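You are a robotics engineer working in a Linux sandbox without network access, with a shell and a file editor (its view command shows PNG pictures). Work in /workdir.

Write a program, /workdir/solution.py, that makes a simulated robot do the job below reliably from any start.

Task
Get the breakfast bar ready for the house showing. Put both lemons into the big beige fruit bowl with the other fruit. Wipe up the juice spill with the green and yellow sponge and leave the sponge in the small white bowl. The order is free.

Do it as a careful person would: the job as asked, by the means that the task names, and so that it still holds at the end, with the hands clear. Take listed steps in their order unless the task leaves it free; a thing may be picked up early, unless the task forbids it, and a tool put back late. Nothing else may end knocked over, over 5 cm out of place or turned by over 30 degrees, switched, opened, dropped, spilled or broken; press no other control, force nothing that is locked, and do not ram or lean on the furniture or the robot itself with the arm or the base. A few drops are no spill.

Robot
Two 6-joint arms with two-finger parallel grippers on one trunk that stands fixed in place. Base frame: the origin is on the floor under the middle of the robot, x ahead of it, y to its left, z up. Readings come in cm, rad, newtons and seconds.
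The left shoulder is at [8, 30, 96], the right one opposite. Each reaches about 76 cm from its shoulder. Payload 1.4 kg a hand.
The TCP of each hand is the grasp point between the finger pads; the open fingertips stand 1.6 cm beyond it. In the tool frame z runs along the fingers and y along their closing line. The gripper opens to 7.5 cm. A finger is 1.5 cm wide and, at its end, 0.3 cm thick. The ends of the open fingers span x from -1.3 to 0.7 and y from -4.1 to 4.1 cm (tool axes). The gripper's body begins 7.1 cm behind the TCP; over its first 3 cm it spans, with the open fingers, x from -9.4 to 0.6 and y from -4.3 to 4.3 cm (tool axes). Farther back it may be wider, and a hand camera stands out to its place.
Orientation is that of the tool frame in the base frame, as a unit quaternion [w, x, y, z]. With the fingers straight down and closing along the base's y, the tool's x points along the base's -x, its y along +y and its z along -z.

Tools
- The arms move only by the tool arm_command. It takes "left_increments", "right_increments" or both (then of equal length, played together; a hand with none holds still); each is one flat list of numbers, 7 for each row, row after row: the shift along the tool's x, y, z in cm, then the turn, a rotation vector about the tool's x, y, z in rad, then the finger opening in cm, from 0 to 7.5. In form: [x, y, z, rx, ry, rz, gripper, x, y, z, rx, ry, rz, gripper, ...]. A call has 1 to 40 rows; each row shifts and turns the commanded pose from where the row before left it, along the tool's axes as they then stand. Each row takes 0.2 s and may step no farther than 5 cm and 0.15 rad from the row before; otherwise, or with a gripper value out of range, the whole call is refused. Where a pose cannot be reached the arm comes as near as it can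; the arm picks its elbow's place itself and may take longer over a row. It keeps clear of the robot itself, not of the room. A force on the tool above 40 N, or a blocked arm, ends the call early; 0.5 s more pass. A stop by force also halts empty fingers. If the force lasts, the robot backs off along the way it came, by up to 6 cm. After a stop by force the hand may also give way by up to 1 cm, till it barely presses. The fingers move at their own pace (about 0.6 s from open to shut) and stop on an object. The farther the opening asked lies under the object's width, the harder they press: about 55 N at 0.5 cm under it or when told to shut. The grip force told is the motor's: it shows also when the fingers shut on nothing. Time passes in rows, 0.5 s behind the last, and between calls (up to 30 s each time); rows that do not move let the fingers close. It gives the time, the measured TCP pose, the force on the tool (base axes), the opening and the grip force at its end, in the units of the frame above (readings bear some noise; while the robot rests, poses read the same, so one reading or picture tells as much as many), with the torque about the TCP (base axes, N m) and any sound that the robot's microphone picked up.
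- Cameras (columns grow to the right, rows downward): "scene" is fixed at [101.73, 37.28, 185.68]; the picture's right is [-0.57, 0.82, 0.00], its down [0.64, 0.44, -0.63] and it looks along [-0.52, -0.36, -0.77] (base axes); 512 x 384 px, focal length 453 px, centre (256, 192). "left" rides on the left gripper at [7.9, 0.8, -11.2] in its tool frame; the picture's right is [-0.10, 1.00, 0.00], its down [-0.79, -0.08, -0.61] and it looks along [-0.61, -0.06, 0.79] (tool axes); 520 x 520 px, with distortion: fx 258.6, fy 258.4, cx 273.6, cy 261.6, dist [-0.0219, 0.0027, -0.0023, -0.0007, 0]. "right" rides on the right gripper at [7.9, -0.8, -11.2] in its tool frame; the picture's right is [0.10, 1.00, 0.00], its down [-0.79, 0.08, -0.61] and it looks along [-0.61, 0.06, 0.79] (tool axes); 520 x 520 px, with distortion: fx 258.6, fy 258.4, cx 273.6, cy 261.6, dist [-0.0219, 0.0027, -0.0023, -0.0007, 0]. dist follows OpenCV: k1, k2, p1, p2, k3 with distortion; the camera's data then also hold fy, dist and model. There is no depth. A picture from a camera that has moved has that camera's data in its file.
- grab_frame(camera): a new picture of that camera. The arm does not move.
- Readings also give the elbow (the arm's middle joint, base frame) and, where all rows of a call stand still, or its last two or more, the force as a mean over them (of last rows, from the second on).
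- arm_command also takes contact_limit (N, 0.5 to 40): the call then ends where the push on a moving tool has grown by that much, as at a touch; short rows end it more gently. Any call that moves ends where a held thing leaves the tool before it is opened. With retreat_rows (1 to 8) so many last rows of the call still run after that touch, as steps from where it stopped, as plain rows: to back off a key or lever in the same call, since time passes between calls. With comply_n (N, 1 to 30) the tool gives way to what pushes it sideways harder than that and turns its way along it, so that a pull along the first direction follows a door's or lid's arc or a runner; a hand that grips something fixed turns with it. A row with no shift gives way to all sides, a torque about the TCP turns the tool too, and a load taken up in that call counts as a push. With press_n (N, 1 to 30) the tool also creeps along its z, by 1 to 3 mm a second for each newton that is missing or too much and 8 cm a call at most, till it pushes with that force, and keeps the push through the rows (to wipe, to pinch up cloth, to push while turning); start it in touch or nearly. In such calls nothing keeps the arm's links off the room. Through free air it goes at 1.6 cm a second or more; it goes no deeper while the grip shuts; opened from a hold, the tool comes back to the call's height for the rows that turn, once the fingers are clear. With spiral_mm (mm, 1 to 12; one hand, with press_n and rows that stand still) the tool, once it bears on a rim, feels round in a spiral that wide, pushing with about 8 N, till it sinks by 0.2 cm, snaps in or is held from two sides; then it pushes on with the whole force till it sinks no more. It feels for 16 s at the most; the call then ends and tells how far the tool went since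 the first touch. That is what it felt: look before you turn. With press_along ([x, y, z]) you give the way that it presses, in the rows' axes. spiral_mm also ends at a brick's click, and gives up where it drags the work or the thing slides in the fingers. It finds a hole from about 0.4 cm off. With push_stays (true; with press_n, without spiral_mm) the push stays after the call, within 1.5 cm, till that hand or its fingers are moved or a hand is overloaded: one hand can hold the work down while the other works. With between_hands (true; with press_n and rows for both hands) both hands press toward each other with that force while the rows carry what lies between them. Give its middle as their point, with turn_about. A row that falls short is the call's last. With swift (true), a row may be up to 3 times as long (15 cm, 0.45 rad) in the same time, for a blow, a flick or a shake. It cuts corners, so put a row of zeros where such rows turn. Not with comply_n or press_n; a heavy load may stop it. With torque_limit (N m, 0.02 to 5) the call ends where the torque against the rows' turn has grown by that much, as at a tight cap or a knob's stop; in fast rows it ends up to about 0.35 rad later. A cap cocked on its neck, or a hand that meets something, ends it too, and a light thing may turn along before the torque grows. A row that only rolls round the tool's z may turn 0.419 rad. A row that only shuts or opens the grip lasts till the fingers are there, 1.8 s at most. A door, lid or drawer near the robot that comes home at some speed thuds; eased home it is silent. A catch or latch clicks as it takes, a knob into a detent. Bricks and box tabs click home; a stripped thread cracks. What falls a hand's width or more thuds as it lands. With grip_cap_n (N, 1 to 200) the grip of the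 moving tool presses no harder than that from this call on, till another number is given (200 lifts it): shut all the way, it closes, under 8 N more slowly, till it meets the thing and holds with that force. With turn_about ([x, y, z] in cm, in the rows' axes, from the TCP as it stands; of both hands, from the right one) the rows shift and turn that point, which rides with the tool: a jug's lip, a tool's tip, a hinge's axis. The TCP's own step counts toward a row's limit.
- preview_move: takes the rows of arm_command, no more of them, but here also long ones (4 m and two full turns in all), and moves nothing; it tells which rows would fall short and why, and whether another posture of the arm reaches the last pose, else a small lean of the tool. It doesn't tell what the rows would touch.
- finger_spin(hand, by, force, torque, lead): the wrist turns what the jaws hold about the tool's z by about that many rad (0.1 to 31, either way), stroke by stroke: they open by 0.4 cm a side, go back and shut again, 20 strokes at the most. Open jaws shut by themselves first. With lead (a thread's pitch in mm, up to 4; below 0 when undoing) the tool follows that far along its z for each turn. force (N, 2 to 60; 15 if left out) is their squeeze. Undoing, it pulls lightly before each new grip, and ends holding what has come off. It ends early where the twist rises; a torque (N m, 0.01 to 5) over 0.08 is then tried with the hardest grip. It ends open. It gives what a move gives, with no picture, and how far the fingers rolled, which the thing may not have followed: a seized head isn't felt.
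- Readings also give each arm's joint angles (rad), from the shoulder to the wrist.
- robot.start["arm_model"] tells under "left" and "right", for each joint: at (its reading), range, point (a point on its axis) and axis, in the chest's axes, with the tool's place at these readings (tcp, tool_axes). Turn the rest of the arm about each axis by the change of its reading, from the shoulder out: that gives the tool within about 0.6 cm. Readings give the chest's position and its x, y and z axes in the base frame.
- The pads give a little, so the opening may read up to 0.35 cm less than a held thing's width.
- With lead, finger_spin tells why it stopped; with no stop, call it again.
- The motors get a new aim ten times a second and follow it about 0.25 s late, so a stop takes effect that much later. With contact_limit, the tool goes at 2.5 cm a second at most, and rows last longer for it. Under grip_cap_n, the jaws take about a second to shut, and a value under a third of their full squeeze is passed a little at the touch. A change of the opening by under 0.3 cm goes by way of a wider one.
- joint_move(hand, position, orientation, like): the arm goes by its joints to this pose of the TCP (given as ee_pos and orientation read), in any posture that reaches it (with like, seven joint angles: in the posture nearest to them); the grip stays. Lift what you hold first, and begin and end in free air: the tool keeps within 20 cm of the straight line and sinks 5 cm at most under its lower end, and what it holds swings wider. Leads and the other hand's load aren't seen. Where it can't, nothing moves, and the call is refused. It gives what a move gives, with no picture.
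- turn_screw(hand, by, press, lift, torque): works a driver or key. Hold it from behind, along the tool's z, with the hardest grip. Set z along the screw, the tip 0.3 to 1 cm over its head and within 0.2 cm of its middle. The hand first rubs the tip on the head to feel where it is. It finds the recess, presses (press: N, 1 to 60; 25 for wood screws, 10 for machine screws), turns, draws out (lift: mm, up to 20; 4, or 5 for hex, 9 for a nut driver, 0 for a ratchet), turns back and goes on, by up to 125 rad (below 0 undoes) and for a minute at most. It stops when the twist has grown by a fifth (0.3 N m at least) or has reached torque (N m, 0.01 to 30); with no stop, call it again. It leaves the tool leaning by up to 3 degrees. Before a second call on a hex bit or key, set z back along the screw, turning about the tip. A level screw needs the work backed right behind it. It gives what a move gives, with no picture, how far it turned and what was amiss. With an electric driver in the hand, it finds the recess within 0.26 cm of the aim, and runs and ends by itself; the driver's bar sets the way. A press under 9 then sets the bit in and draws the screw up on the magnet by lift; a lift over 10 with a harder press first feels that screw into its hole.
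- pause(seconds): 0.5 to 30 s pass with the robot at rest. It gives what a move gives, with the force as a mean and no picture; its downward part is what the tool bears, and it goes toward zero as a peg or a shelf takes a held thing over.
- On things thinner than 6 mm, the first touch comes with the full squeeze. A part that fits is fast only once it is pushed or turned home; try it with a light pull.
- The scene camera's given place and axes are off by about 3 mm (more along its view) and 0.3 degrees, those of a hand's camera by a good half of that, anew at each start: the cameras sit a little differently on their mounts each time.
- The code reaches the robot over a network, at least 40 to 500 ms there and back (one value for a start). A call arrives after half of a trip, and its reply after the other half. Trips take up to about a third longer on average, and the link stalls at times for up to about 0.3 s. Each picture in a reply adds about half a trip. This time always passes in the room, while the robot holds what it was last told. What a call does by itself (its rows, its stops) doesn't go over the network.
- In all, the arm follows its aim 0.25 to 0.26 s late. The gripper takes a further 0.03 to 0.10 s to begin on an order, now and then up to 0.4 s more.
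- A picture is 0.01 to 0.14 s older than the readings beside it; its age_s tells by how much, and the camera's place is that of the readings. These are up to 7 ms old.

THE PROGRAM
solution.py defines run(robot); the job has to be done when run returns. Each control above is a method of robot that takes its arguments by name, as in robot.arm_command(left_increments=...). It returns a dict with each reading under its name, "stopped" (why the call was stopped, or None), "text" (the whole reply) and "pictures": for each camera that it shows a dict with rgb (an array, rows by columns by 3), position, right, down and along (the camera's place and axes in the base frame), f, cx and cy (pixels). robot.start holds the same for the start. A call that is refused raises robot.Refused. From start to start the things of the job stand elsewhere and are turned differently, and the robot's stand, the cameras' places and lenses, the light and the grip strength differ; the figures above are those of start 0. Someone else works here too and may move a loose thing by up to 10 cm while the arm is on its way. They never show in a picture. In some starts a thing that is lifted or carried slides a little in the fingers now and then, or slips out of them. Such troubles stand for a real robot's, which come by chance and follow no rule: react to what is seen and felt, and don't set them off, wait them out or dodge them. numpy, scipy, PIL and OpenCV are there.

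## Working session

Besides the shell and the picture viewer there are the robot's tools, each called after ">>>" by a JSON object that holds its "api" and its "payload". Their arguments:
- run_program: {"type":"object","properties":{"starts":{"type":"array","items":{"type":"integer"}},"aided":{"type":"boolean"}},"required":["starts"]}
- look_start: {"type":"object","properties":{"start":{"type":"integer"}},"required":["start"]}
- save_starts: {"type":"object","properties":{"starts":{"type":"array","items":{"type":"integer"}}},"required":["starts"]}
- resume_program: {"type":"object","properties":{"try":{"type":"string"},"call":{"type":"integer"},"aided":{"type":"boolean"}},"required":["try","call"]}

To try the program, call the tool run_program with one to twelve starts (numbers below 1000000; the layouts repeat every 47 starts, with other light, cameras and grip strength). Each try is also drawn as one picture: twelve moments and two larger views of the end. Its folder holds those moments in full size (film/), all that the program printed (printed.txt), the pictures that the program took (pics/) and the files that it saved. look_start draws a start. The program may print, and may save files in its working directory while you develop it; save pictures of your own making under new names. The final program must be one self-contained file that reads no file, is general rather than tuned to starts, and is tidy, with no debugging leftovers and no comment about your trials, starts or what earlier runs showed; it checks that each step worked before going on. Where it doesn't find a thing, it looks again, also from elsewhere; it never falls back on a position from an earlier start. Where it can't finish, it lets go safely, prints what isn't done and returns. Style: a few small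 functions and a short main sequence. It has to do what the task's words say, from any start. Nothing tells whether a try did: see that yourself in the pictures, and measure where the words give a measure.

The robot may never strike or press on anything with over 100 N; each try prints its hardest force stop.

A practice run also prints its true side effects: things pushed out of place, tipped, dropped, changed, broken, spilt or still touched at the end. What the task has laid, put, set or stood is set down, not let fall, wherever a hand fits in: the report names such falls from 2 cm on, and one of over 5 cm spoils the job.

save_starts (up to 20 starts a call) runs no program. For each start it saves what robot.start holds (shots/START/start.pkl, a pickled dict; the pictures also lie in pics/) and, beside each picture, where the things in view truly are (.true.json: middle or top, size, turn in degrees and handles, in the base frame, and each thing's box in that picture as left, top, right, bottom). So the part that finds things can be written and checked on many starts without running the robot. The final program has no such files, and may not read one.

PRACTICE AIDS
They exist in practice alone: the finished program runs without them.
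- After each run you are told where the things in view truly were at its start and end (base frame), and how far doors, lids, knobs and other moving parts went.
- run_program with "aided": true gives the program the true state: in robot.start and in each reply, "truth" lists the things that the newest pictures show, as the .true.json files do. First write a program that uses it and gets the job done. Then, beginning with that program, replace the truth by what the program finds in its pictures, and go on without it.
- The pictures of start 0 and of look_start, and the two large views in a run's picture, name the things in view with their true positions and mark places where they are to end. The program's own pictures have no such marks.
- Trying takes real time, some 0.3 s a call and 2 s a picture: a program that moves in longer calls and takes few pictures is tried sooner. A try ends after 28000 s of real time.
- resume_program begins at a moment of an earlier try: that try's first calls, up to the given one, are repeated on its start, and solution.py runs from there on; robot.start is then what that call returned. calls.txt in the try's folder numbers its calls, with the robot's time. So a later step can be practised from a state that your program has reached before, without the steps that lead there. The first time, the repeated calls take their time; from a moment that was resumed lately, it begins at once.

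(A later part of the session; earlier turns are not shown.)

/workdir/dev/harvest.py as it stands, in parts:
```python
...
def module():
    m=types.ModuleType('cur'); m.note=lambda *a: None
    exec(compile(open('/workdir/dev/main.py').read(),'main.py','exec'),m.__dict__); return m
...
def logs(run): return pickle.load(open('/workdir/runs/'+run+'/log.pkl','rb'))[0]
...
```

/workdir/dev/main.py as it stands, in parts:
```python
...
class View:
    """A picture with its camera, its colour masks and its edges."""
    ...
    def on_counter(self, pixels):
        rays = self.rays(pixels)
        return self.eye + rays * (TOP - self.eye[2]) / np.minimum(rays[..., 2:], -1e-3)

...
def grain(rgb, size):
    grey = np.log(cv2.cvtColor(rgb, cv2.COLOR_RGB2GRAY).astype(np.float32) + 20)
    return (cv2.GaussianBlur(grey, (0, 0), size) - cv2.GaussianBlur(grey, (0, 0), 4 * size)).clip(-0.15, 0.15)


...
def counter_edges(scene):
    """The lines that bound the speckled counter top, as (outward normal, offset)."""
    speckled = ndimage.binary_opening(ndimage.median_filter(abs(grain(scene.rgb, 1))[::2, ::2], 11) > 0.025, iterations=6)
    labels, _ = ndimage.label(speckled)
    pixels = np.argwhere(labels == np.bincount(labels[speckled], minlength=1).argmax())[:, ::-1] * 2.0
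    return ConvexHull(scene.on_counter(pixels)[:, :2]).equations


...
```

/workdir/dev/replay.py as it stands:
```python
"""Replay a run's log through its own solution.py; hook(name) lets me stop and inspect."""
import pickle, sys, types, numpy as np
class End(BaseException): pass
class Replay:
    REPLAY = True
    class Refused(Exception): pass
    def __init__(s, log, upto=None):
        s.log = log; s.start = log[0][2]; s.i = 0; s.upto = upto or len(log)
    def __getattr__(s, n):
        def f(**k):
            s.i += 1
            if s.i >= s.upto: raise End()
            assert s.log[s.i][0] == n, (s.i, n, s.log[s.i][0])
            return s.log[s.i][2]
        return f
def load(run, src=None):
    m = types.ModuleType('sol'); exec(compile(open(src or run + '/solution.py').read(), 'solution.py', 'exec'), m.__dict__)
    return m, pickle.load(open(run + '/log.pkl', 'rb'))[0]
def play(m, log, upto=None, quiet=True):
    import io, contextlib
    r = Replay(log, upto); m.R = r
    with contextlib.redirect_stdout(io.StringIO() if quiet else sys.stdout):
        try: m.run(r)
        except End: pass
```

```bash
cd /workdir; sed -n 720,1100p dev/main.py; cat dev/z_debug.py; cat dev/harvest.py; cat dev/show.sh dev/build.sh
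```

```text
    touching = wall_distance("fruit bowl", grid(radii, [0], heights)).reshape(len(radii), -1) < radius
    rest = TOP + np.interp(norm(points[:, :2] - bar.dishes["fruit bowl"][:2], axis=1), radii, heights[touching.argmax(1)])
    for ball in fruit:
        room = (ball[3] + radius) ** 2 - norm(points[:, :2] - ball[:2], axis=1) ** 2
        rest = np.maximum(rest, np.where(room > 0, ball[2] + np.sqrt(room.clip(0)), 0))
    return np.c_[points[:, :2], rest]


def find_fruit(bar, views):
    """Note the fruit in the fruit bowl; give the number of lemons among it."""
    spots = bar.dishes["fruit bowl"] + grid(span(14, 0.4), span(14, 0.4), [0])
    spots = spots[norm(spots - bar.dishes["fruit bowl"], axis=1) < 14]
    layers = (rest_heights(bar, spots, LEMON_RADIUS, []) + np.arange(0, 12, 0.5)[:, None, None] * UP).reshape(-1, 3)
    lemons = find_balls(bar, views, "lemon", layers[layers[:, 2] < TOP + 18], 3.0)[:2]
    layers = (rest_heights(bar, spots, FRUIT_RADIUS, []) + span(0.7, 0.7)[:, None, None] * UP).reshape(-1, 3)
    others = find_balls(bar, views, "fruit", layers[cdist(layers, lemons).min(1, initial=99) > 5.5], FRUIT_RADIUS)
    bar.fruit = np.vstack([np.insert(others, 3, FRUIT_RADIUS, 1), np.insert(lemons, 3, 3.3, 1)])
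    return len(lemons)


# ---------------------------------------------------------------- planning

def roomiest(arm, poses, costs, opening, trouble, load=None):
    """Of tool poses with their costs, the best that the hand can go into and out of."""
    order = cheapest(costs + barred(~arm.reaches(poses) | ~arm.reaches(backed(poses, 7))), trouble)
    totals = np.full(len(poses), np.inf)
    for part in np.array_split(order, len(order) // 1000 + 1)[:40]:
        if costs[part[0]] < totals.min():
            ways = np.array([backed(poses[part], distance) for distance in (0, 2, 4, 7)])
            gaps = arm.bar.clearance(placed(ways, hand_balls(opening))).min(0)
            totals[part] = costs[part] + 3 * lack(gaps, 1) ** 2 + barred(gaps < -0.2)
            if load is not None:
                gaps = arm.bar.clearance(placed(ways, load)).min(0)
                totals[part] += 5 * lack(gaps, 0.3) ** 2 + barred(gaps < -0.4)
    best = cheapest(totals, trouble)[0]
    note("plan", costs[best], totals[best], poses[best, :3, 3], "y", poses[best, :3, 1], "z", poses[best, :3, 2], "gap", arm.bar.clearance(placed(poses[best], hand_balls(opening))))
    return poses[best]


def lemon_grasp(arm, lemon):
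    """The grasp across a lemon's waist that has the most room."""
    poses = pose(lemon[:3, 3], arm.attitudes(lemon[:3, 3], 0.1)) @ pose([0.3, 0, 0])
    closing = poses[:, :3, 1]
    costs = (12 * (closing @ lemon[:3, 0]) ** 2 + 6 * closing[:, 2] ** 2 + 2 * (poses[:, 2, 2] + 0.85) ** 2
             + 0.1 * arm.joints(poses)[:, 5] ** 2)
    return roomiest(arm, poses, costs + barred(costs > 6), OPEN, "there is no way to grip the lemon")


def lemon_release(arm):
    """The tool pose that lays the held lemon into a low hollow between the fruit."""
    bar, steps = arm.bar, span(14.5, 0.25)
    rests = rest_heights(bar, bar.dishes["fruit bowl"] + grid(steps, steps, [0]), LEMON_RADIUS, bar.fruit)
    heights = rests[:, 2].reshape(len(steps), -1)
    hollows = rests[(heights == ndimage.minimum_filter(heights, 9)).ravel() & (rests[:, 2] < TOP + 14.5)]
    hollows = hollows[np.argsort(norm(hollows - arm.base, axis=1))[:8]]
    note("hollows", (hollows - bar.dishes["fruit bowl"]).round(1).tolist())
    shifts = grid(span(0.8, 0.8), span(0.8, 0.8), [0.6, 1.3, 2, 3])
    aims = (hollows[:, None] + shifts)[:, :, None]
    poses = pose(aims, arm.attitudes(bar.dishes["fruit bowl"], 0.25)) @ pose(-arm.hold[:3, 3])
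    costs = (0.5 * norm(shifts, axis=1)[:, None] ** 2 + lack(TOP + 12, hollows[:, 2, None, None])
             + 4 * poses[..., 2, 1] ** 2 + 2 * (poses[..., 2, :3] @ arm.hold[:3, 0]) ** 2)
    level = abs(poses[..., 2, 1]) < 0.6
    return roomiest(arm, poses[level], costs[level], loosened(arm), "there is no room in the fruit bowl", arm.load())


def sponge_holds():
    """Poses of the sponge in the tool frame, for grips across its width with more and more lean."""
    leans = np.arange(0.2, 1.0, 0.06)
    heights = 0.9 - SPONGE_HALF[2] + 1.6 * np.cos(leans) + 0.7 * np.sin(leans)
    return np.linalg.inv(pose(heights[:, None] * UP, turn("Y", -leans[:, None]) @ FINGERS_DOWN))


def strokes(arm, hold):
    """Tool poses that lead the sponge flat to and fro over the spill, as near as the room allows, and their cost."""
    zigzag = np.array([(a, b, 0) for i, b in enumerate(np.linspace(-1, 1, 4)) for a in np.linspace(-1, 1, 3) * (-1) ** i])
    x, y, _ = arm.bar.spill.mean(0) - arm.base
    axes = turn("Z", np.arctan2(y, x) + span(1.2, 0.2)[:, None])
    low, high = np.percentile(arm.bar.spill @ axes, [0, 100], axis=1, keepdims=True)
    aims = (low + high) / 2 + zigzag * np.maximum((high - low) / 2, [3, 1.5, 0])
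    shifts = grid(span(7, 1), span(3, 1), SPONGE_HALF[2:])
    tools = pose([0, 0, 0], axes)[:, None, None] @ pose(aims[:, :, None] + shifts) @ np.linalg.inv(hold)
    reached = arm.reaches(tools, 0.5) & arm.reaches(backed(tools, 7), 0.5)
    gaps = np.full(reached.shape, -1.0)
    gaps[reached] = arm.bar.clearance(placed(tools[reached], np.vstack([hand_balls(SPONGE.grip), placed(hold, SPONGE.balls)])), 0)
    costs = 3 * ((shifts / SPONGE_HALF)[:, :2] ** 4).sum(1) + 0.5 * lack(gaps, 2) ** 2 + barred(gaps < 0)
    totals = costs.min(2).mean(1) + 0.2 * span(1.2, 0.2) ** 2
    best = totals.argmin()
    note("strokes", np.arccos(-hold[2, 2]), totals[best], span(1.2, 0.2)[best], str(shifts[costs[best].argmin(1), :2].astype(int).tolist()).replace(" ", ""), gaps[best, np.arange(12), costs[best].argmin(1)].min()) if arm.held else 0
    return tools[best, np.arange(len(zigzag)), costs[best].argmin(1)], totals[best]


def sponge_grasp(arm, sponge):
    """The grasp from which the sponge can also be led flat over the spill."""
    holds = sponge_holds()
    camera_heights = placed(np.linalg.inv(holds), CAMERA[None])[:, 0, 2] + SPONGE_HALF[2]
    costs = (holds[:, 2, 2] + 0.85) ** 2 + 0.3 * lack(camera_heights, 6) ** 2
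    if len(arm.bar.spill):
        costs += [strokes(arm, hold)[1] for hold in holds]
    turns = grid([0, np.pi], span(0.2, 0.1), span(0.2, 0.1))
    poses = sponge @ pose([0, 0, 0], turn("ZXZ", turns))[:, None] @ np.linalg.inv(holds)
    costs = costs + 60 * norm(turns[:, 1:], axis=1, keepdims=True) ** 2
    return roomiest(arm, poses.reshape(-1, 4, 4), costs.ravel(), OPEN, "there is no way to grip the sponge")


def sponge_release(arm):
    """The tool pose that lays the held sponge flat and low into the small bowl."""
    foot = arm.bar.dishes["small bowl"]
    shifts = grid(span(1, 1), span(1, 1), np.arange(4, 6.5, 0.5))[:, None]
    poses = pose(foot + shifts, arm.attitudes(foot, 0.2)) @ pose(-arm.hold[:3, 3])
    costs = shifts[..., 2] + 0.4 * norm(shifts[..., :2], axis=-1) ** 2 - 3 * (poses[..., 2, :3] @ arm.hold[:3, 2]) ** 2
    level = abs(poses[..., 2, 1]) < 0.3
    return roomiest(arm, poses[level], costs[level], OPEN, "there is no room in the small bowl", arm.load())


def loosened(arm):
    """The opening that just frees the held thing."""
    return min(OPEN, arm.opening + 1.2) if arm.held is LEMON else OPEN


# ---------------------------------------------------------------- taking and setting down

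def approach(arm, goal, dish=None):
    """Stop short of a pose; check that no bowl has moved, that a dish aimed at is there, and how the load sits."""
    bar = arm.bar
    arm.travel(backed(goal, 7))
    view = arm.look()
    if arm.held:
        seen = fit_outline(bar, [view], arm.held, [arm.tool() @ arm.hold], [0.5, 0.5, 0.5, 0.01, 0.05, 0.05], tolerance=0.17)
        if seen is not None:
            note("hold", arm.hold[:3, 3], (np.linalg.inv(arm.tool()) @ seen)[:3, 3])
            arm.hold[[0, 2], 3] = (np.linalg.inv(arm.tool()) @ seen)[[0, 2], 3]
    views = [view.blank_out(placed(arm.tool(), arm.load())), bar.scene_view()]
    for name, foot in list(bar.dishes.items()):
        places = [] if name == "plate" else find_dish(bar, views, name)
        if norm(bar.dishes[name] - foot) > 1 or (name == dish and not places):
            bar.last_seen[name] = [bar.dishes[name]]
            raise Trouble(f"the {name} is no longer where it was")
    return view


def take(arm, shape, thing, grasp, play):
    """Come up to a thing, aim again by the hand camera, grip it and lift it."""
    others = [other[:3, 3] for other in arm.bar.loose[shape.name]]
    arm.bar.last_seen[shape.name] = [thing[:3, 3], *others]
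    arm.bar.use(arm)
    for distance in (4, 0):
        view = approach(arm, grasp) if distance else arm.look()
        seen = fit_outline(arm.bar, [view], shape, [thing], play, others)
        if seen is None or norm((seen - thing)[:3, 3]) > 1.5:
            raise Trouble(f"the {shape.name} is no longer where it was")
        thing, grasp = seen, pose((seen - thing)[:3, 3]) @ grasp
        if arm.reach(backed(grasp, distance), limit=1.2 + distance / 2) > 1.2:
            raise Trouble(f"the hand is held up on its way to the {shape.name}")
    arm.hold, arm.taken_at = np.linalg.inv(arm.tool()) @ thing, grasp
    arm.hold[1, 3] = 0
    arm.hold[:3, :2] *= np.sign(arm.hold[1, 1])
    arm.set_grip(shape.grip)
    if not arm.gripping:
        arm.set_grip(OPEN)
        raise Trouble(f"the fingers missed the {shape.name}")
    arm.held, arm.bar.last_seen[shape.name] = shape, others
    arm.reach(backed(grasp, 7))


def take_lemon(bar):
    """Pick up the nearest lemon that a hand can grip."""
    find(bar, search(bar, "lemon", 3), "plate")
    lemons = bar.loose["lemon"]
    choices = [(arm, lemon) for arm in bar.arms for lemon in lemons]
    for arm, lemon in sorted(choices, key=lambda choice: norm(choice[1][:3, 3] - choice[0].base)):
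        bar.loose["lemon"] = [other for other in lemons if other is not lemon]
        try:
            grasp = lemon_grasp(arm, lemon)
        except Trouble:
            continue
        return take(arm, LEMON, lemon, grasp, [0.3, 0.3, 0.3, 0.01, 0.02, 0.02])
    raise Trouble("neither hand can grip the lemon")


def take_sponge(bar):
    search(bar, "sponge")
    sponge = bar.loose["sponge"].pop()
    goal = bar.spill.mean(0) if len(bar.spill) else bar.dishes["small bowl"]
    arm = min(bar.arms, key=lambda arm: max(norm(goal - arm.base), norm(sponge[:3, 3] - arm.base)))
    take(arm, SPONGE, sponge, sponge_grasp(arm, sponge), [0.3, 0.3, 0.05, 0.003, 0.003, 0.02])


def set_down(arm, release, dish=None):
    """Lower the held thing to where a tool pose was to bring it, open the fingers and draw back."""
    planned = arm.hold[:3, 3].copy()
    approach(arm, release, dish)
    release = release @ pose(planned - arm.hold[:3, 3])
    arm.reach(backed(release, 2.5), limit=3)
    arm.reach(release, limit=0.8, step=0.5)
    opening, arm.held = loosened(arm), None
    arm.set_grip(opening)
    arm.reach(backed(release, 7))
    arm.set_grip(OPEN)


def wipe(arm):
    """Press the held sponge on the counter, lead it over the spill and back again, and lift it."""
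    path, cost = strokes(arm, arm.hold)
    if np.isinf(cost):
        set_down(arm, arm.taken_at)
        raise Trouble("the spill cannot be reached with this grip")
    approach(arm, path[0])
    arm.reach(backed(path[0], 2), limit=3)
    arm.reach(path[0], limit=0)
    arm.bar.wiped = True
    for way in (path, path[::-1]):
        sunk = pose((arm.tool() - path[0])[2, 3] * UP)
        arm.follow(arm.joints(sunk @ way[1:]), step=1.5, press_n=4, press_along=(-path[0, 2, :3]).tolist())
    arm.reach(backed(path[0], 7))


# ---------------------------------------------------------------- the job
# Each step looks at how things stand, and either says that it is done or does one round of work.

def get_ready(bar):
    """Raise the hands, calibrate each on its side of the fruit bowl, and note what stands where."""
    find(bar, [bar.scene], "fruit bowl")
    for arm in bar.arms:
        arm.rise()
    if not find(bar, [bar.scene, bar.scene_view()], "fruit bowl"):
        search(bar, "fruit bowl")
    views = []
    for arm in bar.arms:
        bar.use(arm)
        views += arm.look_at(bar.dishes["fruit bowl"] + [-8, 30 * arm.side, 0], 12, 3)
    views.append(bar.scene_view())
    for name in ("small bowl", "plate", "sponge", "lemon", "spill"):
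        find(bar, views, name)
    return all(arm.calibrated for arm in bar.arms)


def put_away_lemons(bar):
    if find_fruit(bar, search(bar, "fruit bowl")) == 2 and not bar.arm.held:
        return True
    if not bar.arm.held:
        take_lemon(bar)
    set_down(bar.arm, lemon_release(bar.arm), "fruit bowl")
    return False


def wipe_up_spill(bar):
    if bar.wiped:
        views = bar.look_at(bar.spill.mean(0), radius=5)
        unseen = ~np.any([view.sees(bar, bar.spill) for view in views], 0)
        wet = wet_points(bar, views)
        note("left over", unseen.sum(), len(wet), (cdist(wet, bar.spill).min(1) < 3).sum())
        bar.spill = np.vstack([bar.spill[unseen], wet[cdist(wet, bar.spill).min(1) < 3]])
        if not len(bar.spill):
            return True
    elif not bar.arm.held:
        search(bar, "small bowl")
        search(bar, "spill")
    if not bar.arm.held:
        take_sponge(bar)
    wipe(bar.arm)
    return False


def put_away_sponge(bar):
    views = search(bar, "small bowl")
    if not bar.arm.held:
        if any(norm(place - bar.dishes["small bowl"] - 3 * UP) < 3 for place in find(bar, views, "sponge")):
            return True
        take_sponge(bar)
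    set_down(bar.arm, sponge_release(bar.arm), "small bowl")
    return False


def free_hands(bar):
    """Put back what a hand still holds, and draw both hands away from the things."""
    if bar.arm.held:
        set_down(bar.arm, bar.arm.taken_at)
    for arm in bar.arms:
        arm.park()
    return True


def persist(bar, step, rounds=10):
    """Repeat a step till it is done; after trouble the working hand first backs off."""
    troubled = False
    for _ in range(rounds):
        try:
            note("=====", step.__name__)
            if troubled:
                troubled = False
                with suppress(Trouble):
                    bar.arm.back_off()
            if step(bar):
                return True
        except (Trouble, bar.robot.Refused) as trouble:
            print("Trouble:", trouble)
            troubled = True
    return False


def run(robot):
    bar = Bar(robot)
    ready = persist(bar, get_ready, 3)
    lemons = ready and persist(bar, put_away_lemons)
    free = persist(bar, free_hands, 3)
    spill = ready and free and persist(bar, wipe_up_spill)
    sponge = ready and free and persist(bar, put_away_sponge)
    free = persist(bar, free_hands, 3)
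    parts = {"both lemons in the fruit bowl": lemons, "spill wiped up": spill,
             "sponge in the small bowl": sponge, "hands clear": free}
    for part, done in parts.items():
        print("Done:" if done else "NOT DONE:", part)


# ================= debug
import pickle, time, traceback, copy
np.set_printoptions(precision=2, suppress=True, linewidth=200)
def note(*a):
    print('   ', *[np.round(x, 2) if isinstance(x, (float, np.floating, np.ndarray)) else x for x in a])
G = {}
class Rec:
    def __init__(s, robot):
        s.r = robot; s.start = robot.start; s.Refused = robot.Refused; s.log = [('start', {}, dict(robot.start))]
    def __getattr__(s, n):
        def f(**k):
            r = getattr(s.r, n)(**k); s.log.append((n, k, dict(r))); i = len(s.log) - 1
            if n == 'arm_command':
                h = 'left' if 'left_increments' in k else 'right'
                print(f"#{i} {h[0]} n={len(k[h+'_increments'])//7} t={r['t']} {r[h+'_ee_pos']} F{r[h+'_ft_force']} o={r[h+'_opening']} g={r[h+'_grasp_force']}", r['stopped'] or '',
                      *[l for l in r['text'].split('\n') if not l.startswith(('left_', 'right_', 't:', 'chest', 'left joints', 'right joints', 'truth', 'stopped'))])
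            elif n == 'pause':
                print(f"#{i} pause t={r['t']}", *[f"o={r[h+'_opening']} g={r[h+'_grasp_force']}" for h in ('left','right')], *[l for l in r['text'].split('\n') if 'sound' in l or 'heard' in l])
            else:
                print(f'#{i}', n, k if n == 'grab_frame' else r['text'][:80])
            return r
        return f
_follow = Arm.follow
def follow(self, path, *a, **k):
    _follow(self, path, *a, **k)
    note('q', self.q, 'true', self.tool()[:3, 3], 'lag', (self.tool() - self.tool(path[-1]))[:3, 3])
Arm.follow = follow
_look = Arm.look
def look(self):
    before = self.tool(); v = _look(self)
    note('jump', (self.tool() - before)[:3, 3], np.degrees(self.errors[:6]).round(1), self.errors[6:12].round(1), np.degrees(self.errors[12:]))
    return v
Arm.look = look
_bi = Bar.__init__
def bi(s, r): _bi(s, r); G['bar'] = s
Bar.__init__ = bi
_vi = View.__init__
def vi(s, p): _vi(s, p); s.call = len(G['r'].log) - 1; s.picture = p
View.__init__ = vi
REC = []
def _wrap(name, k):
    f0 = globals()[name]
    def f(*a, **kw):
        b = G['bar']; log = G['r'].log
        s = dict(dishes=dict(b.dishes), edges=b.edges, fruit=b.fruit.copy(), spill=b.spill.copy(), held=b.arm.held and b.arm.held.name, tool=b.arm.tool(), loose=copy.deepcopy(b.loose), truth=log[-1][2].get('truth'), call=len(log) - 1)
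        vs = [dict(picture=v.picture, pose=v.pose.copy(), free=np.packbits(v.free), call=v.call) for v in a[k]]
        r = f0(*a, **kw)
        REC.append(dict(fn=name, views=vs, args=[getattr(x, 'name', None if getattr(x, 'size', 0) > 3000 else x) for x in a[k + 1:]], result=copy.deepcopy(r), bar=s, fruit=b.fruit.copy()))
        return r
    globals()[name] = f
for _n, _i in (('find_dish', 1), ('fit_outline', 1), ('find_lemons', 1), ('find_sponge', 1), ('wet_points', 1), ('find_fruit', 1)): _wrap(_n, _i)
_run = run
def run(robot):
    r = G['r'] = Rec(robot)
    try: _run(r)
    except Exception: print(traceback.format_exc())
    finally:
        if not getattr(robot, 'REPLAY', None) is True: pickle.dump((r.log, REC), open('log.pkl', 'wb'))
        print('\n' * 3 + ' ' * 2500)
"""Replay a run and store the inputs of the finders for offline work."""
import sys; sys.path.insert(0,'/workdir/dev')
from replay import *
import copy, time
def harvest(run):
    m,log=load('/workdir/runs/'+run)
    rec=[]; B=[]
    init=m.Bar.__init__
    def bi(s,r): init(s,r); B.append(s)
    m.Bar.__init__=bi
    vi=m.View.__init__
    def v_init(s,p): vi(s,p); s.call=m.R.i; s.picture=p
    m.View.__init__=v_init
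    def snap():
        b=B[0]; return dict(dishes=dict(b.dishes),edges=b.edges,fruit=b.fruit.copy(),spill=b.spill.copy(),held=b.arm.held and b.arm.held.name,tool=b.arm.tool(),loose=copy.deepcopy(b.loose),truth=log[m.R.i][2].get('truth'),call=m.R.i)
    def sv(vs): return [dict(picture=v.picture,pose=v.pose.copy(),free=np.packbits(v.free),call=v.call) for v in vs]
    def wrap(name,vi):
        f0=getattr(m,name)
        def f(*a,**k):
            s=snap(); r=f0(*a,**k)
            rec.append(dict(fn=name,views=sv(a[vi]),args=[getattr(x,'name',x) for x in a[vi+1:]],result=r,bar=s,fruit=B[0].fruit.copy(),run=run)); return r
        setattr(m,name,f)
    for n,i in (('find_rim',0),('fit_outline',1),('find_lemons',1),('find_sponge',1),('wet_points',1),('find_fruit',1)): wrap(n,i)
    play(m,log)
    pickle.dump(rec,open('/workdir/runs/'+run+'/rec.pkl','wb'))
    print(run,len(rec),m.R.i,len(log))
def module():
    m=types.ModuleType('cur'); m.note=lambda *a: None
    exec(compile(open('/workdir/dev/main.py').read(),'main.py','exec'),m.__dict__); return m
def revive(m,r):
    b=m.Bar.__new__(m.Bar); b.__dict__.update(copy.deepcopy(r['bar'])); vs=[]
    for d in r['views']:
        v=m.View(d['picture']); v.pose=d['pose']; v.free=np.unpackbits(d['free']).reshape(v.free.shape); v.call=d['call']; vs.append(v)
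    return b,vs
def recs(run): return pickle.load(open('/workdir/runs/'+run+'/log.pkl','rb'))[1]
def logs(run): return pickle.load(open('/workdir/runs/'+run+'/log.pkl','rb'))[0]
def overlay(m,v,mask,pts=None):
    import cv2
    im=v.rgb.copy(); M=v.masks[mask]
    im[M&~m.ndimage.binary_erosion(M)]=(255,0,255)
    im[v.free==0]=im[v.free==0]*0.6
    if pts is not None:
        for p in v.project(np.reshape(pts,(-1,3))): cv2.circle(im,p.clip(-9,999).astype(int).tolist(),1,(0,0,255),-1)
    out=np.zeros((520,520,3),np.uint8); out[:im.shape[0],:im.shape[1]]=im
    cv2.putText(out,str(v.call),(5,15),0,0.5,(0,255,255)); return out
def sheet(ims,cols,size=400,path='/tmp/m.png'):
    import cv2
    ims=[cv2.resize(i,(size,size),interpolation=cv2.INTER_AREA) for i in ims]
    ims+=[0*ims[0]]*(-len(ims)%cols)
    cv2.imwrite(path,np.vstack([np.hstack(ims[i:i+cols]) for i in range(0,len(ims),cols)])[...,::-1])
np.set_printoptions(precision=2,suppress=True,linewidth=200)
if __name__=='__main__':
    for r in sys.argv[1:]: harvest(r)
#!/bin/bash
# brief: show.sh 011 ; detail: show.sh 011_start3 full
for d in /workdir/runs/$1*; do echo "## $(basename $d)"
if [ -n "$2" ]; then grep -v -E "calib|jump|grab_fr|ball fruit| true |pause|^#|^\s*$" $d/printed.txt | cut -c1-200
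else grep -E "Trouble|NOT DONE|Error|File|left over|sound|heard" $d/printed.txt | cut -c1-200; fi; done
#!/bin/bash
cd /workdir
if [ "$1" = final ]; then grep -v -E '^\s*note\(' dev/main.py > solution.py; else cat dev/main.py dev/z_debug.py > solution.py; fi
python -m py_compile solution.py && python -m pyflakes solution.py 2>/dev/null; wc -l solution.py
```

```bash
cd /workdir; grep -n "=====" runs/011_start7/printed.txt; awk '/===== wipe_up_spill/{f=1} f' runs/011_start7/printed.txt | grep -v -E "calib|grab_fr|ball fruit|^\s*$" | cut -c1-220 | head -120; ls runs/011_start7 runs/011_start7/film
```

```text
1:    ===== get_ready
62:    ===== put_away_lemons
168:    ===== put_away_lemons
236:    ===== put_away_lemons
342:    ===== put_away_lemons
367:    ===== free_hands
370:    ===== wipe_up_spill
469:    ===== wipe_up_spill
486:    ===== put_away_sponge
527:    ===== put_away_sponge
545:    ===== free_hands
    ===== wipe_up_spill
    look [ 53.8  -33.6   96.52] side [-0.35  0.26  0.9 ] -0.71
#125 r n=15 t=310.6 [45.52, -32.23, 115.73] F[0.9, -0.4, 0.2] o=7.5 g=0.1 
    q [-0.2   0.    1.32  1.2   0.09 -1.86] true [ 45.15 -32.21 117.17] lag [-0.63  0.04 -0.33]
    jump [-0.03 -0.    0.05] [ 0.1  0.1 -0.4 -3.3 -0.8 -0.3] [-1.4  0.5  0.3  0.   0.  -0.2] [-0.03 -0.03 -0.01  0.01 -0.05 -0.07]
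    look [ 53.8  -33.6   96.52] side [-0.37 -0.34  0.87] -0.67
#127 r n=27 t=320.2 [50.28, -38.61, 118.14] F[-2.3, 0.1, -4.1] o=7.5 g=0.3 
    q [-0.11  0.42  0.61  1.46  0.04  1.43] true [ 49.88 -38.47 119.58] lag [ 0.2  -0.19  0.46]
    jump [-0.02 -0.07  0.  ] [ 0.1  0.  -0.4 -3.3 -0.8 -0.4] [-1.4  0.4  0.3  0.   0.  -0.1] [-0.04  0.    0.   -0.   -0.01 -0.03]
    dish small bowl [ 53.8 -33.6  92.5] 1.06 3
    look [ 67.07 -19.85  92.5 ] side [-0.33 -0.29  0.9 ] -0.71
#130 r n=8 t=326.8 [59.41, -22.33, 111.79] F[-1.7, -0.6, 0.4] o=7.5 g=0.1 
    q [ 0.22  0.57  0.73  1.2  -0.02  1.92] true [ 58.98 -21.91 113.37] lag [-0.22 -0.   -0.11]
    jump [ 0.03 -0.05 -0.04] [-0.   0.  -0.4 -3.2 -0.8 -0.3] [-1.4  0.5  0.3  0.   0.  -0.1] [-0.03  0.02  0.01  0.02 -0.05 -0.  ]
    look [ 67.07 -19.85  92.5 ] side [-0.79 -0.02  0.62] -0.62
#132 r n=14 t=334.9 [53.21, -23.14, 109.75] F[-9.2, -5.7, -7.0] o=7.5 g=0.0 
    q [ 0.37  0.66  0.63  1.32 -0.66  0.09] true [ 52.87 -22.46 110.71] lag [ 0.18  0.07 -0.11]
    jump [ 0.03  0.04 -0.07] [-0.1  0.1 -0.4 -3.2 -0.7 -0.3] [-1.4  0.5  0.3  0.   0.  -0.2] [0.02 0.03 0.01 0.01 0.05 0.  ]
    spill 596 [array([ 67.04, -19.95,  92.5 ])] [ 7.5 10.5  0. ]
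    look [ 54.02 -19.02  94.13] side [-0.64 -0.21  0.74] -0.74
#135 r n=5 t=343.2 [43.51, -23.29, 112.47] F[7.0, 3.8, 6.9] o=7.5 g=0.2 
    q [ 0.38  0.3   0.97  1.42 -0.36  0.42] true [ 43.36 -22.5  113.36] lag [ 0.28  0.23 -0.08]
    jump [0.01 0.03 0.03] [-0.1  0.1 -0.4 -3.3 -0.8 -0.3] [-1.4  0.5  0.3  0.   0.  -0.2] [ 0.01 -0.02 -0.02 -0.03 -0.01 -0.05]
    look [ 54.02 -19.02  94.13] side [-0.09 -0.54  0.84] -0.65
#137 r n=12 t=352.3 [52.96, -26.37, 115.08] F[-7.2, 1.6, -6.5] o=7.5 g=0.0 
    q [0.01 0.39 0.81 1.37 0.43 1.86] true [ 52.73 -26.11 116.4 ] lag [-0.61  0.18 -0.01]
    jump [-0.    0.02 -0.01] [-0.1  0.1 -0.4 -3.3 -0.8 -0.3] [-1.4  0.6  0.3  0.   0.  -0.2] [ 0.01  0.01  0.   -0.01 -0.01  0.03]
    fit sponge [ 54.06 -19.11  94.12] [ 0.96  0.26 -0.02] 243 [0.05 0.08 0.13] [ 0.9   0.51  0.04 -0.01  0.02  0.02]
    plan 2.3 2.6 [ 54.08 -19.09  95.05] y [-0.16  0.99 -0.02] z [ 0.69  0.1  -0.71] gap 0.68
#140 r n=15 t=361.8 [51.85, -19.92, 100.34] F[0.1, 0.2, 0.1] o=7.5 g=0.0 
    q [ 0.22  0.28  1.54  0.61 -0.03 -0.02] true [ 51.74 -19.35 101.57] lag [0.29 0.13 0.04]
    jump [0. 0. 0.] [-0.1  0.1 -0.4 -3.3 -0.8 -0.3] [-1.4  0.6  0.3  0.   0.  -0.2] [0. 0. 0. 0. 0. 0.]
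    dish fruit bowl [67.4  5.6 92.5] 0.6 2
    dish small bowl [ 54.  -33.8  92.5] 0.98 2
    fit sponge [ 54.12 -19.13  94.19] [ 0.97  0.25 -0.02] 228 [0.04 0.06 0.11] [ 0.05 -0.04  0.07  0.    0.   -0.01]
#143 r n=3 t=365.1 [52.54, -19.99, 98.11] F[0.8, 1.5, 1.8] o=7.5 g=0.0 
    q [ 0.22  0.3   1.59  0.53 -0.03 -0.02] true [ 52.42 -19.39  99.37] lag [-0.22 -0.05  0.55]
#144 r n=1 t=366.3 [52.84, -19.92, 97.72] F[0.5, 1.2, 2.0] o=7.5 g=0.0 
    q [ 0.22  0.32  1.59  0.51 -0.03 -0.02] true [ 52.74 -19.32  98.95] lag [0.14 0.03 0.02]
    jump [0. 0. 0.] [-0.1  0.1 -0.4 -3.3 -0.8 -0.3] [-1.4  0.6  0.3  0.   0.  -0.2] [0. 0. 0. 0. 0. 0.]
    fit sponge [ 54.12 -19.14  94.2 ] [ 0.97  0.25 -0.03] 232 [0.04 0.06 0.1 ] [-0.01 -0.01  0.01  0.    0.    0.  ]
#146 r n=5 t=369.2 [54.29, -19.68, 93.95] F[-2.0, -0.7, 2.1] o=7.5 g=0.0 
    q [ 0.22  0.4   1.62  0.4  -0.04 -0.03] true [ 54.22 -19.11  95.26] lag [0.08 0.01 0.12]
#147 r n=1 t=372.1 [54.68, -19.6, 94.02] F[5.3, 1.0, 0.7] o=4.35 g=6.3 stopped in row 1 (right hand): the held thing left the tool; the commanded pose is now the measured one
#148 pause t=374.1 o=7.49 g=0.0 o=4.03 g=7.1
#149 r n=8 t=376.6 [51.58, -20.2, 99.45] F[-0.4, -0.5, -3.1] o=4.03 g=7.2 
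    q [ 0.22  0.29  1.55  0.62 -0.04 -0.03] true [ 51.51 -19.59 100.76] lag [-0.   -0.08 -0.85]
#150 r n=1 t=377.8 [51.6, -20.15, 100.01] F[-0.7, -0.3, -3.6] o=4.03 g=7.0 
    q [ 0.22  0.28  1.54  0.62 -0.04 -0.03] true [ 51.49 -19.55 101.22] lag [-0.03 -0.02 -0.23]
    strokes 0.8 1.41 -0.2 [[3,1],[0,1],[-4,1],[-4,0],[0,0],[1,0],[0,0],[-1,0],[-5,0],[-5,-3],[-2,-2],[-1,-2]] 1.06
#151 r n=8 t=381.3 [63.32, -24.37, 101.93] F[6.6, 1.5, 4.1] o=4.03 g=7.3 
    q [ 0.13  0.76  0.75  0.87 -0.17 -0.18] true [ 63.13 -23.9  103.26] lag [-0.24  0.51  1.68]
    jump [-0.06  0.2  -0.16] [-0.   0.2 -0.5 -3.3 -0.8 -0.3] [-1.5  0.5  0.4  0.   0.  -0.2] [0.11 0.07 0.05 0.07 0.17 0.  ]
    fit sponge [ 63.19 -23.46 101.63] [1.   0.03 0.02] 230 [0.04 0.09 0.18] [ 0.15  0.23 -0.42  0.03  0.    0.05]
    hold [0.82 0.   0.68] [1.03 0.25 1.07]
    dish fruit bowl [68.   6.2 92.5] 0.68 2
    dish small bowl [ 53.8 -33.6  92.5] 0.97 2
#154 r n=7 t=386.6 [65.52, -25.39, 95.67] F[-5.1, -0.8, -1.8] o=4.03 g=6.8 
    q [ 0.11  0.87  0.8   0.75 -0.17 -0.18] true [ 65.3  -24.75  96.75] lag [ 0.   -0.07 -0.23]
#155 r n=2 t=387.9 [66.3, -25.53, 94.47] F[-1.2, 0.4, 1.3] o=4.03 g=7.2 
    q [ 0.11  0.9   0.8   0.71 -0.17 -0.17] true [ 66.05 -24.9   95.48] lag [-0.03 -0.11  0.34]
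#156 r n=20 t=392.9 [65.14, -19.12, 93.48] F[8.5, -0.2, 5.6] o=4.05 g=7.9 
    q [ 0.25  0.77  1.14  0.4  -0.31 -0.26] true [ 64.75 -18.3   94.73] lag [ 2.4  -1.21 -0.75]
#157 r n=19 t=397.9 [66.26, -21.35, 93.18] F[-2.4, 2.1, 6.6] o=4.05 g=8.2 
    q [ 0.15  0.87  0.92  0.59 -0.09 -0.19] true [ 65.99 -20.74  94.2 ] lag [-0.08  4.05 -0.53]
#158 r n=9 t=400.6 [62.3, -26.65, 95.57] F[-0.1, 0.8, -2.3] o=4.03 g=6.4 
    q [ 0.11  0.91  0.67  1.   -0.22 -0.17] true [ 62.21 -26.03  96.46] lag [-1.16 -1.62 -5.12]
#159 r n=5 t=402.6 [63.02, -26.19, 99.41] F[5.5, 0.1, 0.9] o=4.03 g=6.7 
    q [ 0.12  0.83  0.7   0.94 -0.21 -0.17] true [ 62.82 -25.55 100.5 ] lag [-0.37 -0.82 -0.03]
#160 r n=2 t=404.0 [63.53, -25.51, 100.27] F[7.9, 0.7, 2.0] o=4.03 g=6.9 
    q [ 0.12  0.8   0.73  0.89 -0.18 -0.17] true [ 63.31 -24.89 101.34] lag [ 0.05 -0.24 -0.03]
    ===== wipe_up_spill
    look [ 67.04 -19.95  92.5 ] side [-0.76 -0.19  0.63] -0.62
#161 r n=8 t=407.7 [53.81, -29.99, 110.72] F[-2.9, -0.8, -4.1] o=4.03 g=6.9 
    q [ 0.05  0.49  0.79  1.18 -0.18 -0.18] true [ 53.64 -29.45 111.77] lag [0.06 0.16 0.24]
    jump [-0.03  0.06  0.  ] [-0.   0.2 -0.5 -3.3 -0.8 -0.3] [-1.5  0.5  0.3  0.1  0.  -0.2] [ 0.03 -0.02 -0.    0.06  0.12 -0.05]
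    look [ 67.04 -19.95  92.5 ] side [-0.77  0.3   0.56] -0.39
#163 r n=5 t=412.9 [51.17, -18.05, 110.05] F[5.9, 3.4, 4.9] o=4.03 g=6.8 
    q [ 0.44  0.61  0.64  1.42 -0.71 -0.83] true [ 50.89 -17.09 111.04] lag [-0.29  0.13  0.23]
    jump [ 0.01  0.04 -0.02] [-0.   0.2 -0.5 -3.3 -0.8 -0.3] [-1.5  0.5  0.3  0.1  0.  -0.2] [ 0.03  0.02  0.01 -0.02  0.03  0.07]
    left over 0 193 0
    ===== put_away_sponge
    look [ 53.8  -33.6   96.52] side [-0.75  0.36  0.56] -0.18
#166 r n=6 t=419.5 [40.22, -27.7, 113.8] F[3.1, 2.5, 4.8] o=4.03 g=6.6 
    q [ 0.25 -0.08  1.4   1.14 -0.51 -0.53] true [ 39.99 -27.02 115.08] lag [0.07 0.16 0.02]
    jump [0.01 0.12 0.05] [ 0.   0.3 -0.5 -3.3 -0.8 -0.3] [-1.5  0.5  0.4  0.1  0.  -0.2] [ 0.1  -0.03 -0.02 -0.04  0.18  0.07]
    look [ 53.8  -33.6   96.52] side [-0.79 -0.24  0.56] -0.18
#168 r n=8 t=424.7 [39.46, -37.75, 113.89] F[-1.5, 1.6, -2.3] o=4.03 g=7.1 
    q [-0.42 -0.08  1.4   1.14  0.54  0.55] true [ 39.14 -37.86 115.16] lag [0.03 0.01 0.1 ]
    jump [-0.01 -0.01  0.04] [ 0.   0.3 -0.6 -3.3 -0.7 -0.3] [-1.5  0.5  0.4  0.1  0.  -0.2] [-0.03 -0.01 -0.01  0.    0.04 -0.13]
    dish small bowl [ 53.2 -34.2  92.5] 1.02 3
    plan 1.0 1.0 [ 53.15 -34.2   97.98] y [0.09 1.   0.  ] z [ 0.71 -0.06 -0.7 ] gap 1.46
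#171 r n=8 t=432.8 [50.65, -34.12, 103.58] F[-2.7, -1.6, -1.3] o=4.03 g=7.2 
    q [-0.1   0.18  1.53  0.69  0.03  0.02] true [ 50.45 -33.99 104.9 ] lag [ 0.01 -0.04  0.47]
    jump [-0.05 -0.07 -0.02] [ 0.   0.3 -0.5 -3.4 -0.7 -0.3] [-1.5  0.5  0.4  0.1  0.  -0.2] [-0.07 -0.01  0.01  0.05 -0.04 -0.1 ]
    fit sponge [ 50.53 -33.99 103.39] [ 1.   -0.   -0.01] 215 [0.06 0.09 0.16] [ 0.1   0.07  0.   -0.02  0.01 -0.02]
    hold [1.03 0.   1.07] [0.96 0.08 1.13]
    dish fruit bowl [68.   6.8 92.5] 0.78 2
    dish small bowl [ 53.2 -34.   92.5] 0.75 2
#174 r n=5 t=438.0 [52.08, -34.27, 99.02] F[0.3, -1.1, 1.2] o=4.03 g=7.4 
    q [-0.1   0.24  1.65  0.51  0.02  0.02] true [ 51.85 -34.22 100.28] lag [-0.24 -0.11 -0.  ]
#175 r n=6 t=440.1 [53.27, -34.33, 96.6] F[-1.4, -1.2, 1.1] o=4.03 g=7.0 
    q [-0.1   0.29  1.68  0.43  0.02  0.01] true [ 53.08 -34.28  97.95] lag [ 0.02 -0.09 -0.02]
#176 r n=1 t=441.5 [53.3, -34.3, 96.62] F[0.1, -0.3, 1.2] o=7.5 g=0.1 
#177 pause t=443.5 o=7.49 g=0.0 o=7.5 g=0.0
#178 r n=8 t=446.0 [50.64, -33.98, 101.97] F[1.6, -1.2, -2.7] o=7.5 g=0.1 
    q [-0.09  0.19  1.58  0.64  0.02  0.01] true [ 50.4  -33.84 103.26] lag [ 0.05  0.1  -1.16]
#179 r n=1 t=447.2 [50.7, -34.05, 102.91] F[0.1, -0.4, -4.3] o=7.5 g=0.1 
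    q [-0.1   0.19  1.56  0.67  0.02  0.01] true [ 50.48 -33.95 104.16] lag [ 0.12 -0.02 -0.03]
#180 r n=1 t=448.4 [50.68, -34.06, 102.9] F[-1.0, -0.3, -2.2] o=7.5 g=0.1 
#181 pause t=450.3 o=7.49 g=0.1 o=7.5 g=0.0
    ===== put_away_sponge
    look [ 53.2  -34.2   96.52] side [-0.35  0.26  0.9 ] -0.71
#182 r n=17 t=455.8 [45.64, -32.79, 116.22] F[-3.8, 2.6, -6.4] o=7.5 g=0.1 
    q [-0.22  0.    1.31  1.19  0.1  -1.84] true [ 45.26 -32.85 117.65] lag [ 0.07 -0.1   0.15]
    jump [-0.01  0.05  0.03] [-0.   0.3 -0.5 -3.4 -0.7 -0.3] [-1.5  0.5  0.4  0.1  0.  -0.2] [ 0.03 -0.02 -0.01  0.01  0.07 -0.01]
    look [ 53.2  -34.2   96.52] side [-0.37 -0.33  0.87] -0.67
#184 r n=27 t=465.1 [49.03, -39.1, 118.62] F[0.5, -0.6, 2.6] o=7.5 g=0.1 
    q [-0.12  0.36  0.68  1.44  0.03  1.41] true [ 48.69 -38.94 119.98] lag [-0.32 -0.11  0.86]
    jump [-0.02 -0.06  0.02] [-0.   0.3 -0.5 -3.4 -0.7 -0.3] [-1.6  0.5  0.4  0.1  0.  -0.2] [-0.05 -0.01 -0.01 -0.   -0.06 -0.02]
runs/011_start7:
calls.txt
film
film.png
log.pkl
pics
printed.txt
solution.py

runs/011_start7/film:
00_0s.png
01_40s.png
02_65s.png
03_95s.png
04_120s.png
05_170s.png
06_208s.png
07_266s.png
08_320s.png
09_408s.png
10_436s.png
11_477s.png
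```

```bash
cd /workdir; cat > dev/lem.py <<'E'
import sys; sys.path.insert(0,'/workdir/dev')
from harvest import *
import glob,os
def things(t): return {x['name']:x for x in t} if isinstance(t,list) else t
for d in sorted(glob.glob('/workdir/runs/'+sys.argv[1]+'*')):
    run=os.path.basename(d); log=logs(run); print('##',run)
    if len(sys.argv)>2: print(log[0][2]['truth']); break
E
python dev/lem.py 011 x | cut -c1-2500; grep -E "hollows|plan|hold |ball lemon" runs/011_start7/printed.txt | cut -c1-220
```

```text
## 011_start11
[{'name': 'lemon', 'centre': [55.2, 28.7, 96.2], 'size': [6.0, 6.0, 8.4], 'yaw': 63.0, 'tilt': 65, 'foot_top_z': [90.5, 101.8]}, {'name': 'fruit bowl', 'centre': [67.0, -4.0, 100.5], 'size': [37.2, 36.3, 16.1], 'yaw': 90.0, 'tilt': 0, 'foot_top_z': [92.5, 108.6]}, {'name': 'lemon', 'centre': [64.5, 26.8, 95.8], 'size': [6.0, 6.0, 8.4], 'yaw': 140.0, 'tilt': 96, 'foot_top_z': [91.5, 100.2]}, {'name': 'sponge', 'centre': [51.4, -32.9, 94.1], 'corners': [[46.1, -31.9, 92.8], [52.5, -38.2, 94.2], [56.7, -33.9, 92.8], [50.2, -27.6, 92.8]], 'top_z': 95.7}, {'name': 'cereal bowl', 'centre': [56.0, -54.3, 95.9], 'size': [15.0, 14.8, 6.8], 'yaw': -5.0, 'tilt': 0, 'foot_top_z': [92.5, 99.3]}, {'name': 'side plate', 'centre': [61.0, 26.0, 93.5], 'size': [20.0, 19.7, 2.0], 'yaw': 90.0, 'tilt': 0, 'foot_top_z': [92.5, 94.5]}, {'name': 'orange', 'centre': [59.2, -10.5, 101.8], 'size': [7.6, 7.6, 7.2], 'yaw': 22.0, 'tilt': 21, 'foot_top_z': [96.8, 106.8]}, {'name': 'orange', 'centre': [63.5, -6.5, 97.5], 'size': [7.6, 7.6, 7.2], 'yaw': 132.0, 'tilt': 11, 'foot_top_z': [93.0, 102.0]}, {'name': 'apple', 'centre': [59.3, -1.3, 100.0], 'size': [7.4, 7.3, 6.8], 'yaw': -152.0, 'tilt': 8, 'foot_top_z': [96.0, 104.1]}, {'name': 'apple', 'centre': [67.9, -11.9, 99.6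], 'size': [7.4, 7.3, 6.8], 'yaw': -100.0, 'tilt': 18, 'foot_top_z': [94.8, 104.3]}, {'name': 'orange', 'centre': [62.8, 5.1, 101.6], 'size': [7.6, 7.6, 7.2], 'yaw': -53.0, 'tilt': 34, 'foot_top_z': [95.9, 107.3]}]
    ball lemon [56.  39.5 96.1] 0.5
    ball lemon [65.  37.  96.1] 0.5
    ball lemon [65.  37.  96.1] 0.66
    ball lemon [56.  39.5 96.1] 0.57
    plan 0.25 0.65 [55.88 39.39 95.92] y [0.01 0.99 0.1 ] z [ 0.81  0.05 -0.58] gap 0.63
    hollows [[-9.5, 8.2, 11.6], [-12.5, -1.5, 11.7], [-1.0, 2.8, 7.4], [2.8, 10.8, 9.6], [-4.2, -11.5, 11.1], [9.5, -0.2, 7.5], [7.0, -7.0, 7.9]]
    plan 2.36 3.36 [ 55.47   5.08 105.79] y [ 0.01  1.   -0.04] z [ 0.78 -0.03 -0.62] gap 0.42
    hold [-0.36  0.   -0.26] [-0.23 -0.09 -0.82]
    ball lemon [ 56.     5.   103.31] 0.47
    ball lemon [65.  37.  96.1] 0.6
    plan 0.11 0.35 [65.12 37.14 95.67] y [-0.57  0.82 -0.07] z [ 0.61  0.37 -0.7 ] gap 0.71
    ball lemon [ 56.     5.   103.31] 0.41
    ball lemon [65.  37.  96.1] 0.61
    plan 0.2 0.38 [65.11 37.11 95.69] y [-0.68  0.73 -0.08] z [ 0.58  0.46 -0.67] gap 0.76
    hollows [[-10.8, 7.2, 12.3], [1.8, 10.5, 8.7], [-2.8, -3.0, 10.8], [0.8, 6.0, 12.0], [-0.8, -0.5, 10.5], [-3.8, -11.8, 11.2], [9.8, 0.0, 7.7], [7.0, -7.2, 8.1]]
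    plan 1.82 2.74 [ 57.67  13.19 105.91] y [0.35 0.94 0.  ] z [ 0.72 -0.27 -0.64] gap 0.46
    hold [-0.43  0.    0.17] [-0.54 -0.03  0.24]
    ball lemon [ 58.    13.4  104.79] 0.48
    ball lemon [ 56.     5.   103.31] 0.33
    plan 2.3 2.6 [ 54.08 -19.09  95.05] y [-0.16  0.99 -0.02] z [ 0.69  0.1  -0.71] gap 0.68
    hold [0.82 0.   0.68] [1.03 0.25 1.07]
    plan 1.0 1.0 [ 53.15 -34.2   97.98] y [0.09 1.   0.  ] z [ 0.71 -0.06 -0.7 ] gap 1.46
    hold [1.03 0.   1.07] [0.96 0.08 1.13]
```

```bash
cd /workdir; cat > /tmp/e.py <<'E'
import sys; sys.path.insert(0,'/workdir/dev')
from harvest import *
import cv2
m=module(); ims=[]
for s in (3,7,11,13,0,1):
    st=pickle.load(open(f'/workdir/shots/{s}/start.pkl','rb'))
    v=m.View(st['pictures']['scene'])
    sp=m.ndimage.binary_opening(m.ndimage.median_filter(abs(m.grain(v.rgb,1))[::2,::2],11)>0.025,iterations=6)
    sp=np.kron(sp,np.ones((2,2)))>0
    im=v.rgb.copy(); im[sp&~m.ndimage.binary_erosion(sp)]=(255,0,255)
    e=m.counter_edges(v); g=v.on_counter(np.indices(v.free.shape,float)[::-1].transpose(1,2,0))
    inl=-(g[...,:2]@e[:,:2].T+e[:,2]).max(-1)>0
    im[inl&~m.ndimage.binary_erosion(inl)]=(0,255,0)
    ims.append(im)
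cv2.imwrite('/tmp/m.png',np.vstack([np.hstack(ims[:3]),np.hstack(ims[3:])])[...,::-1])
E
python /tmp/e.py
```

```text
(no output)
```

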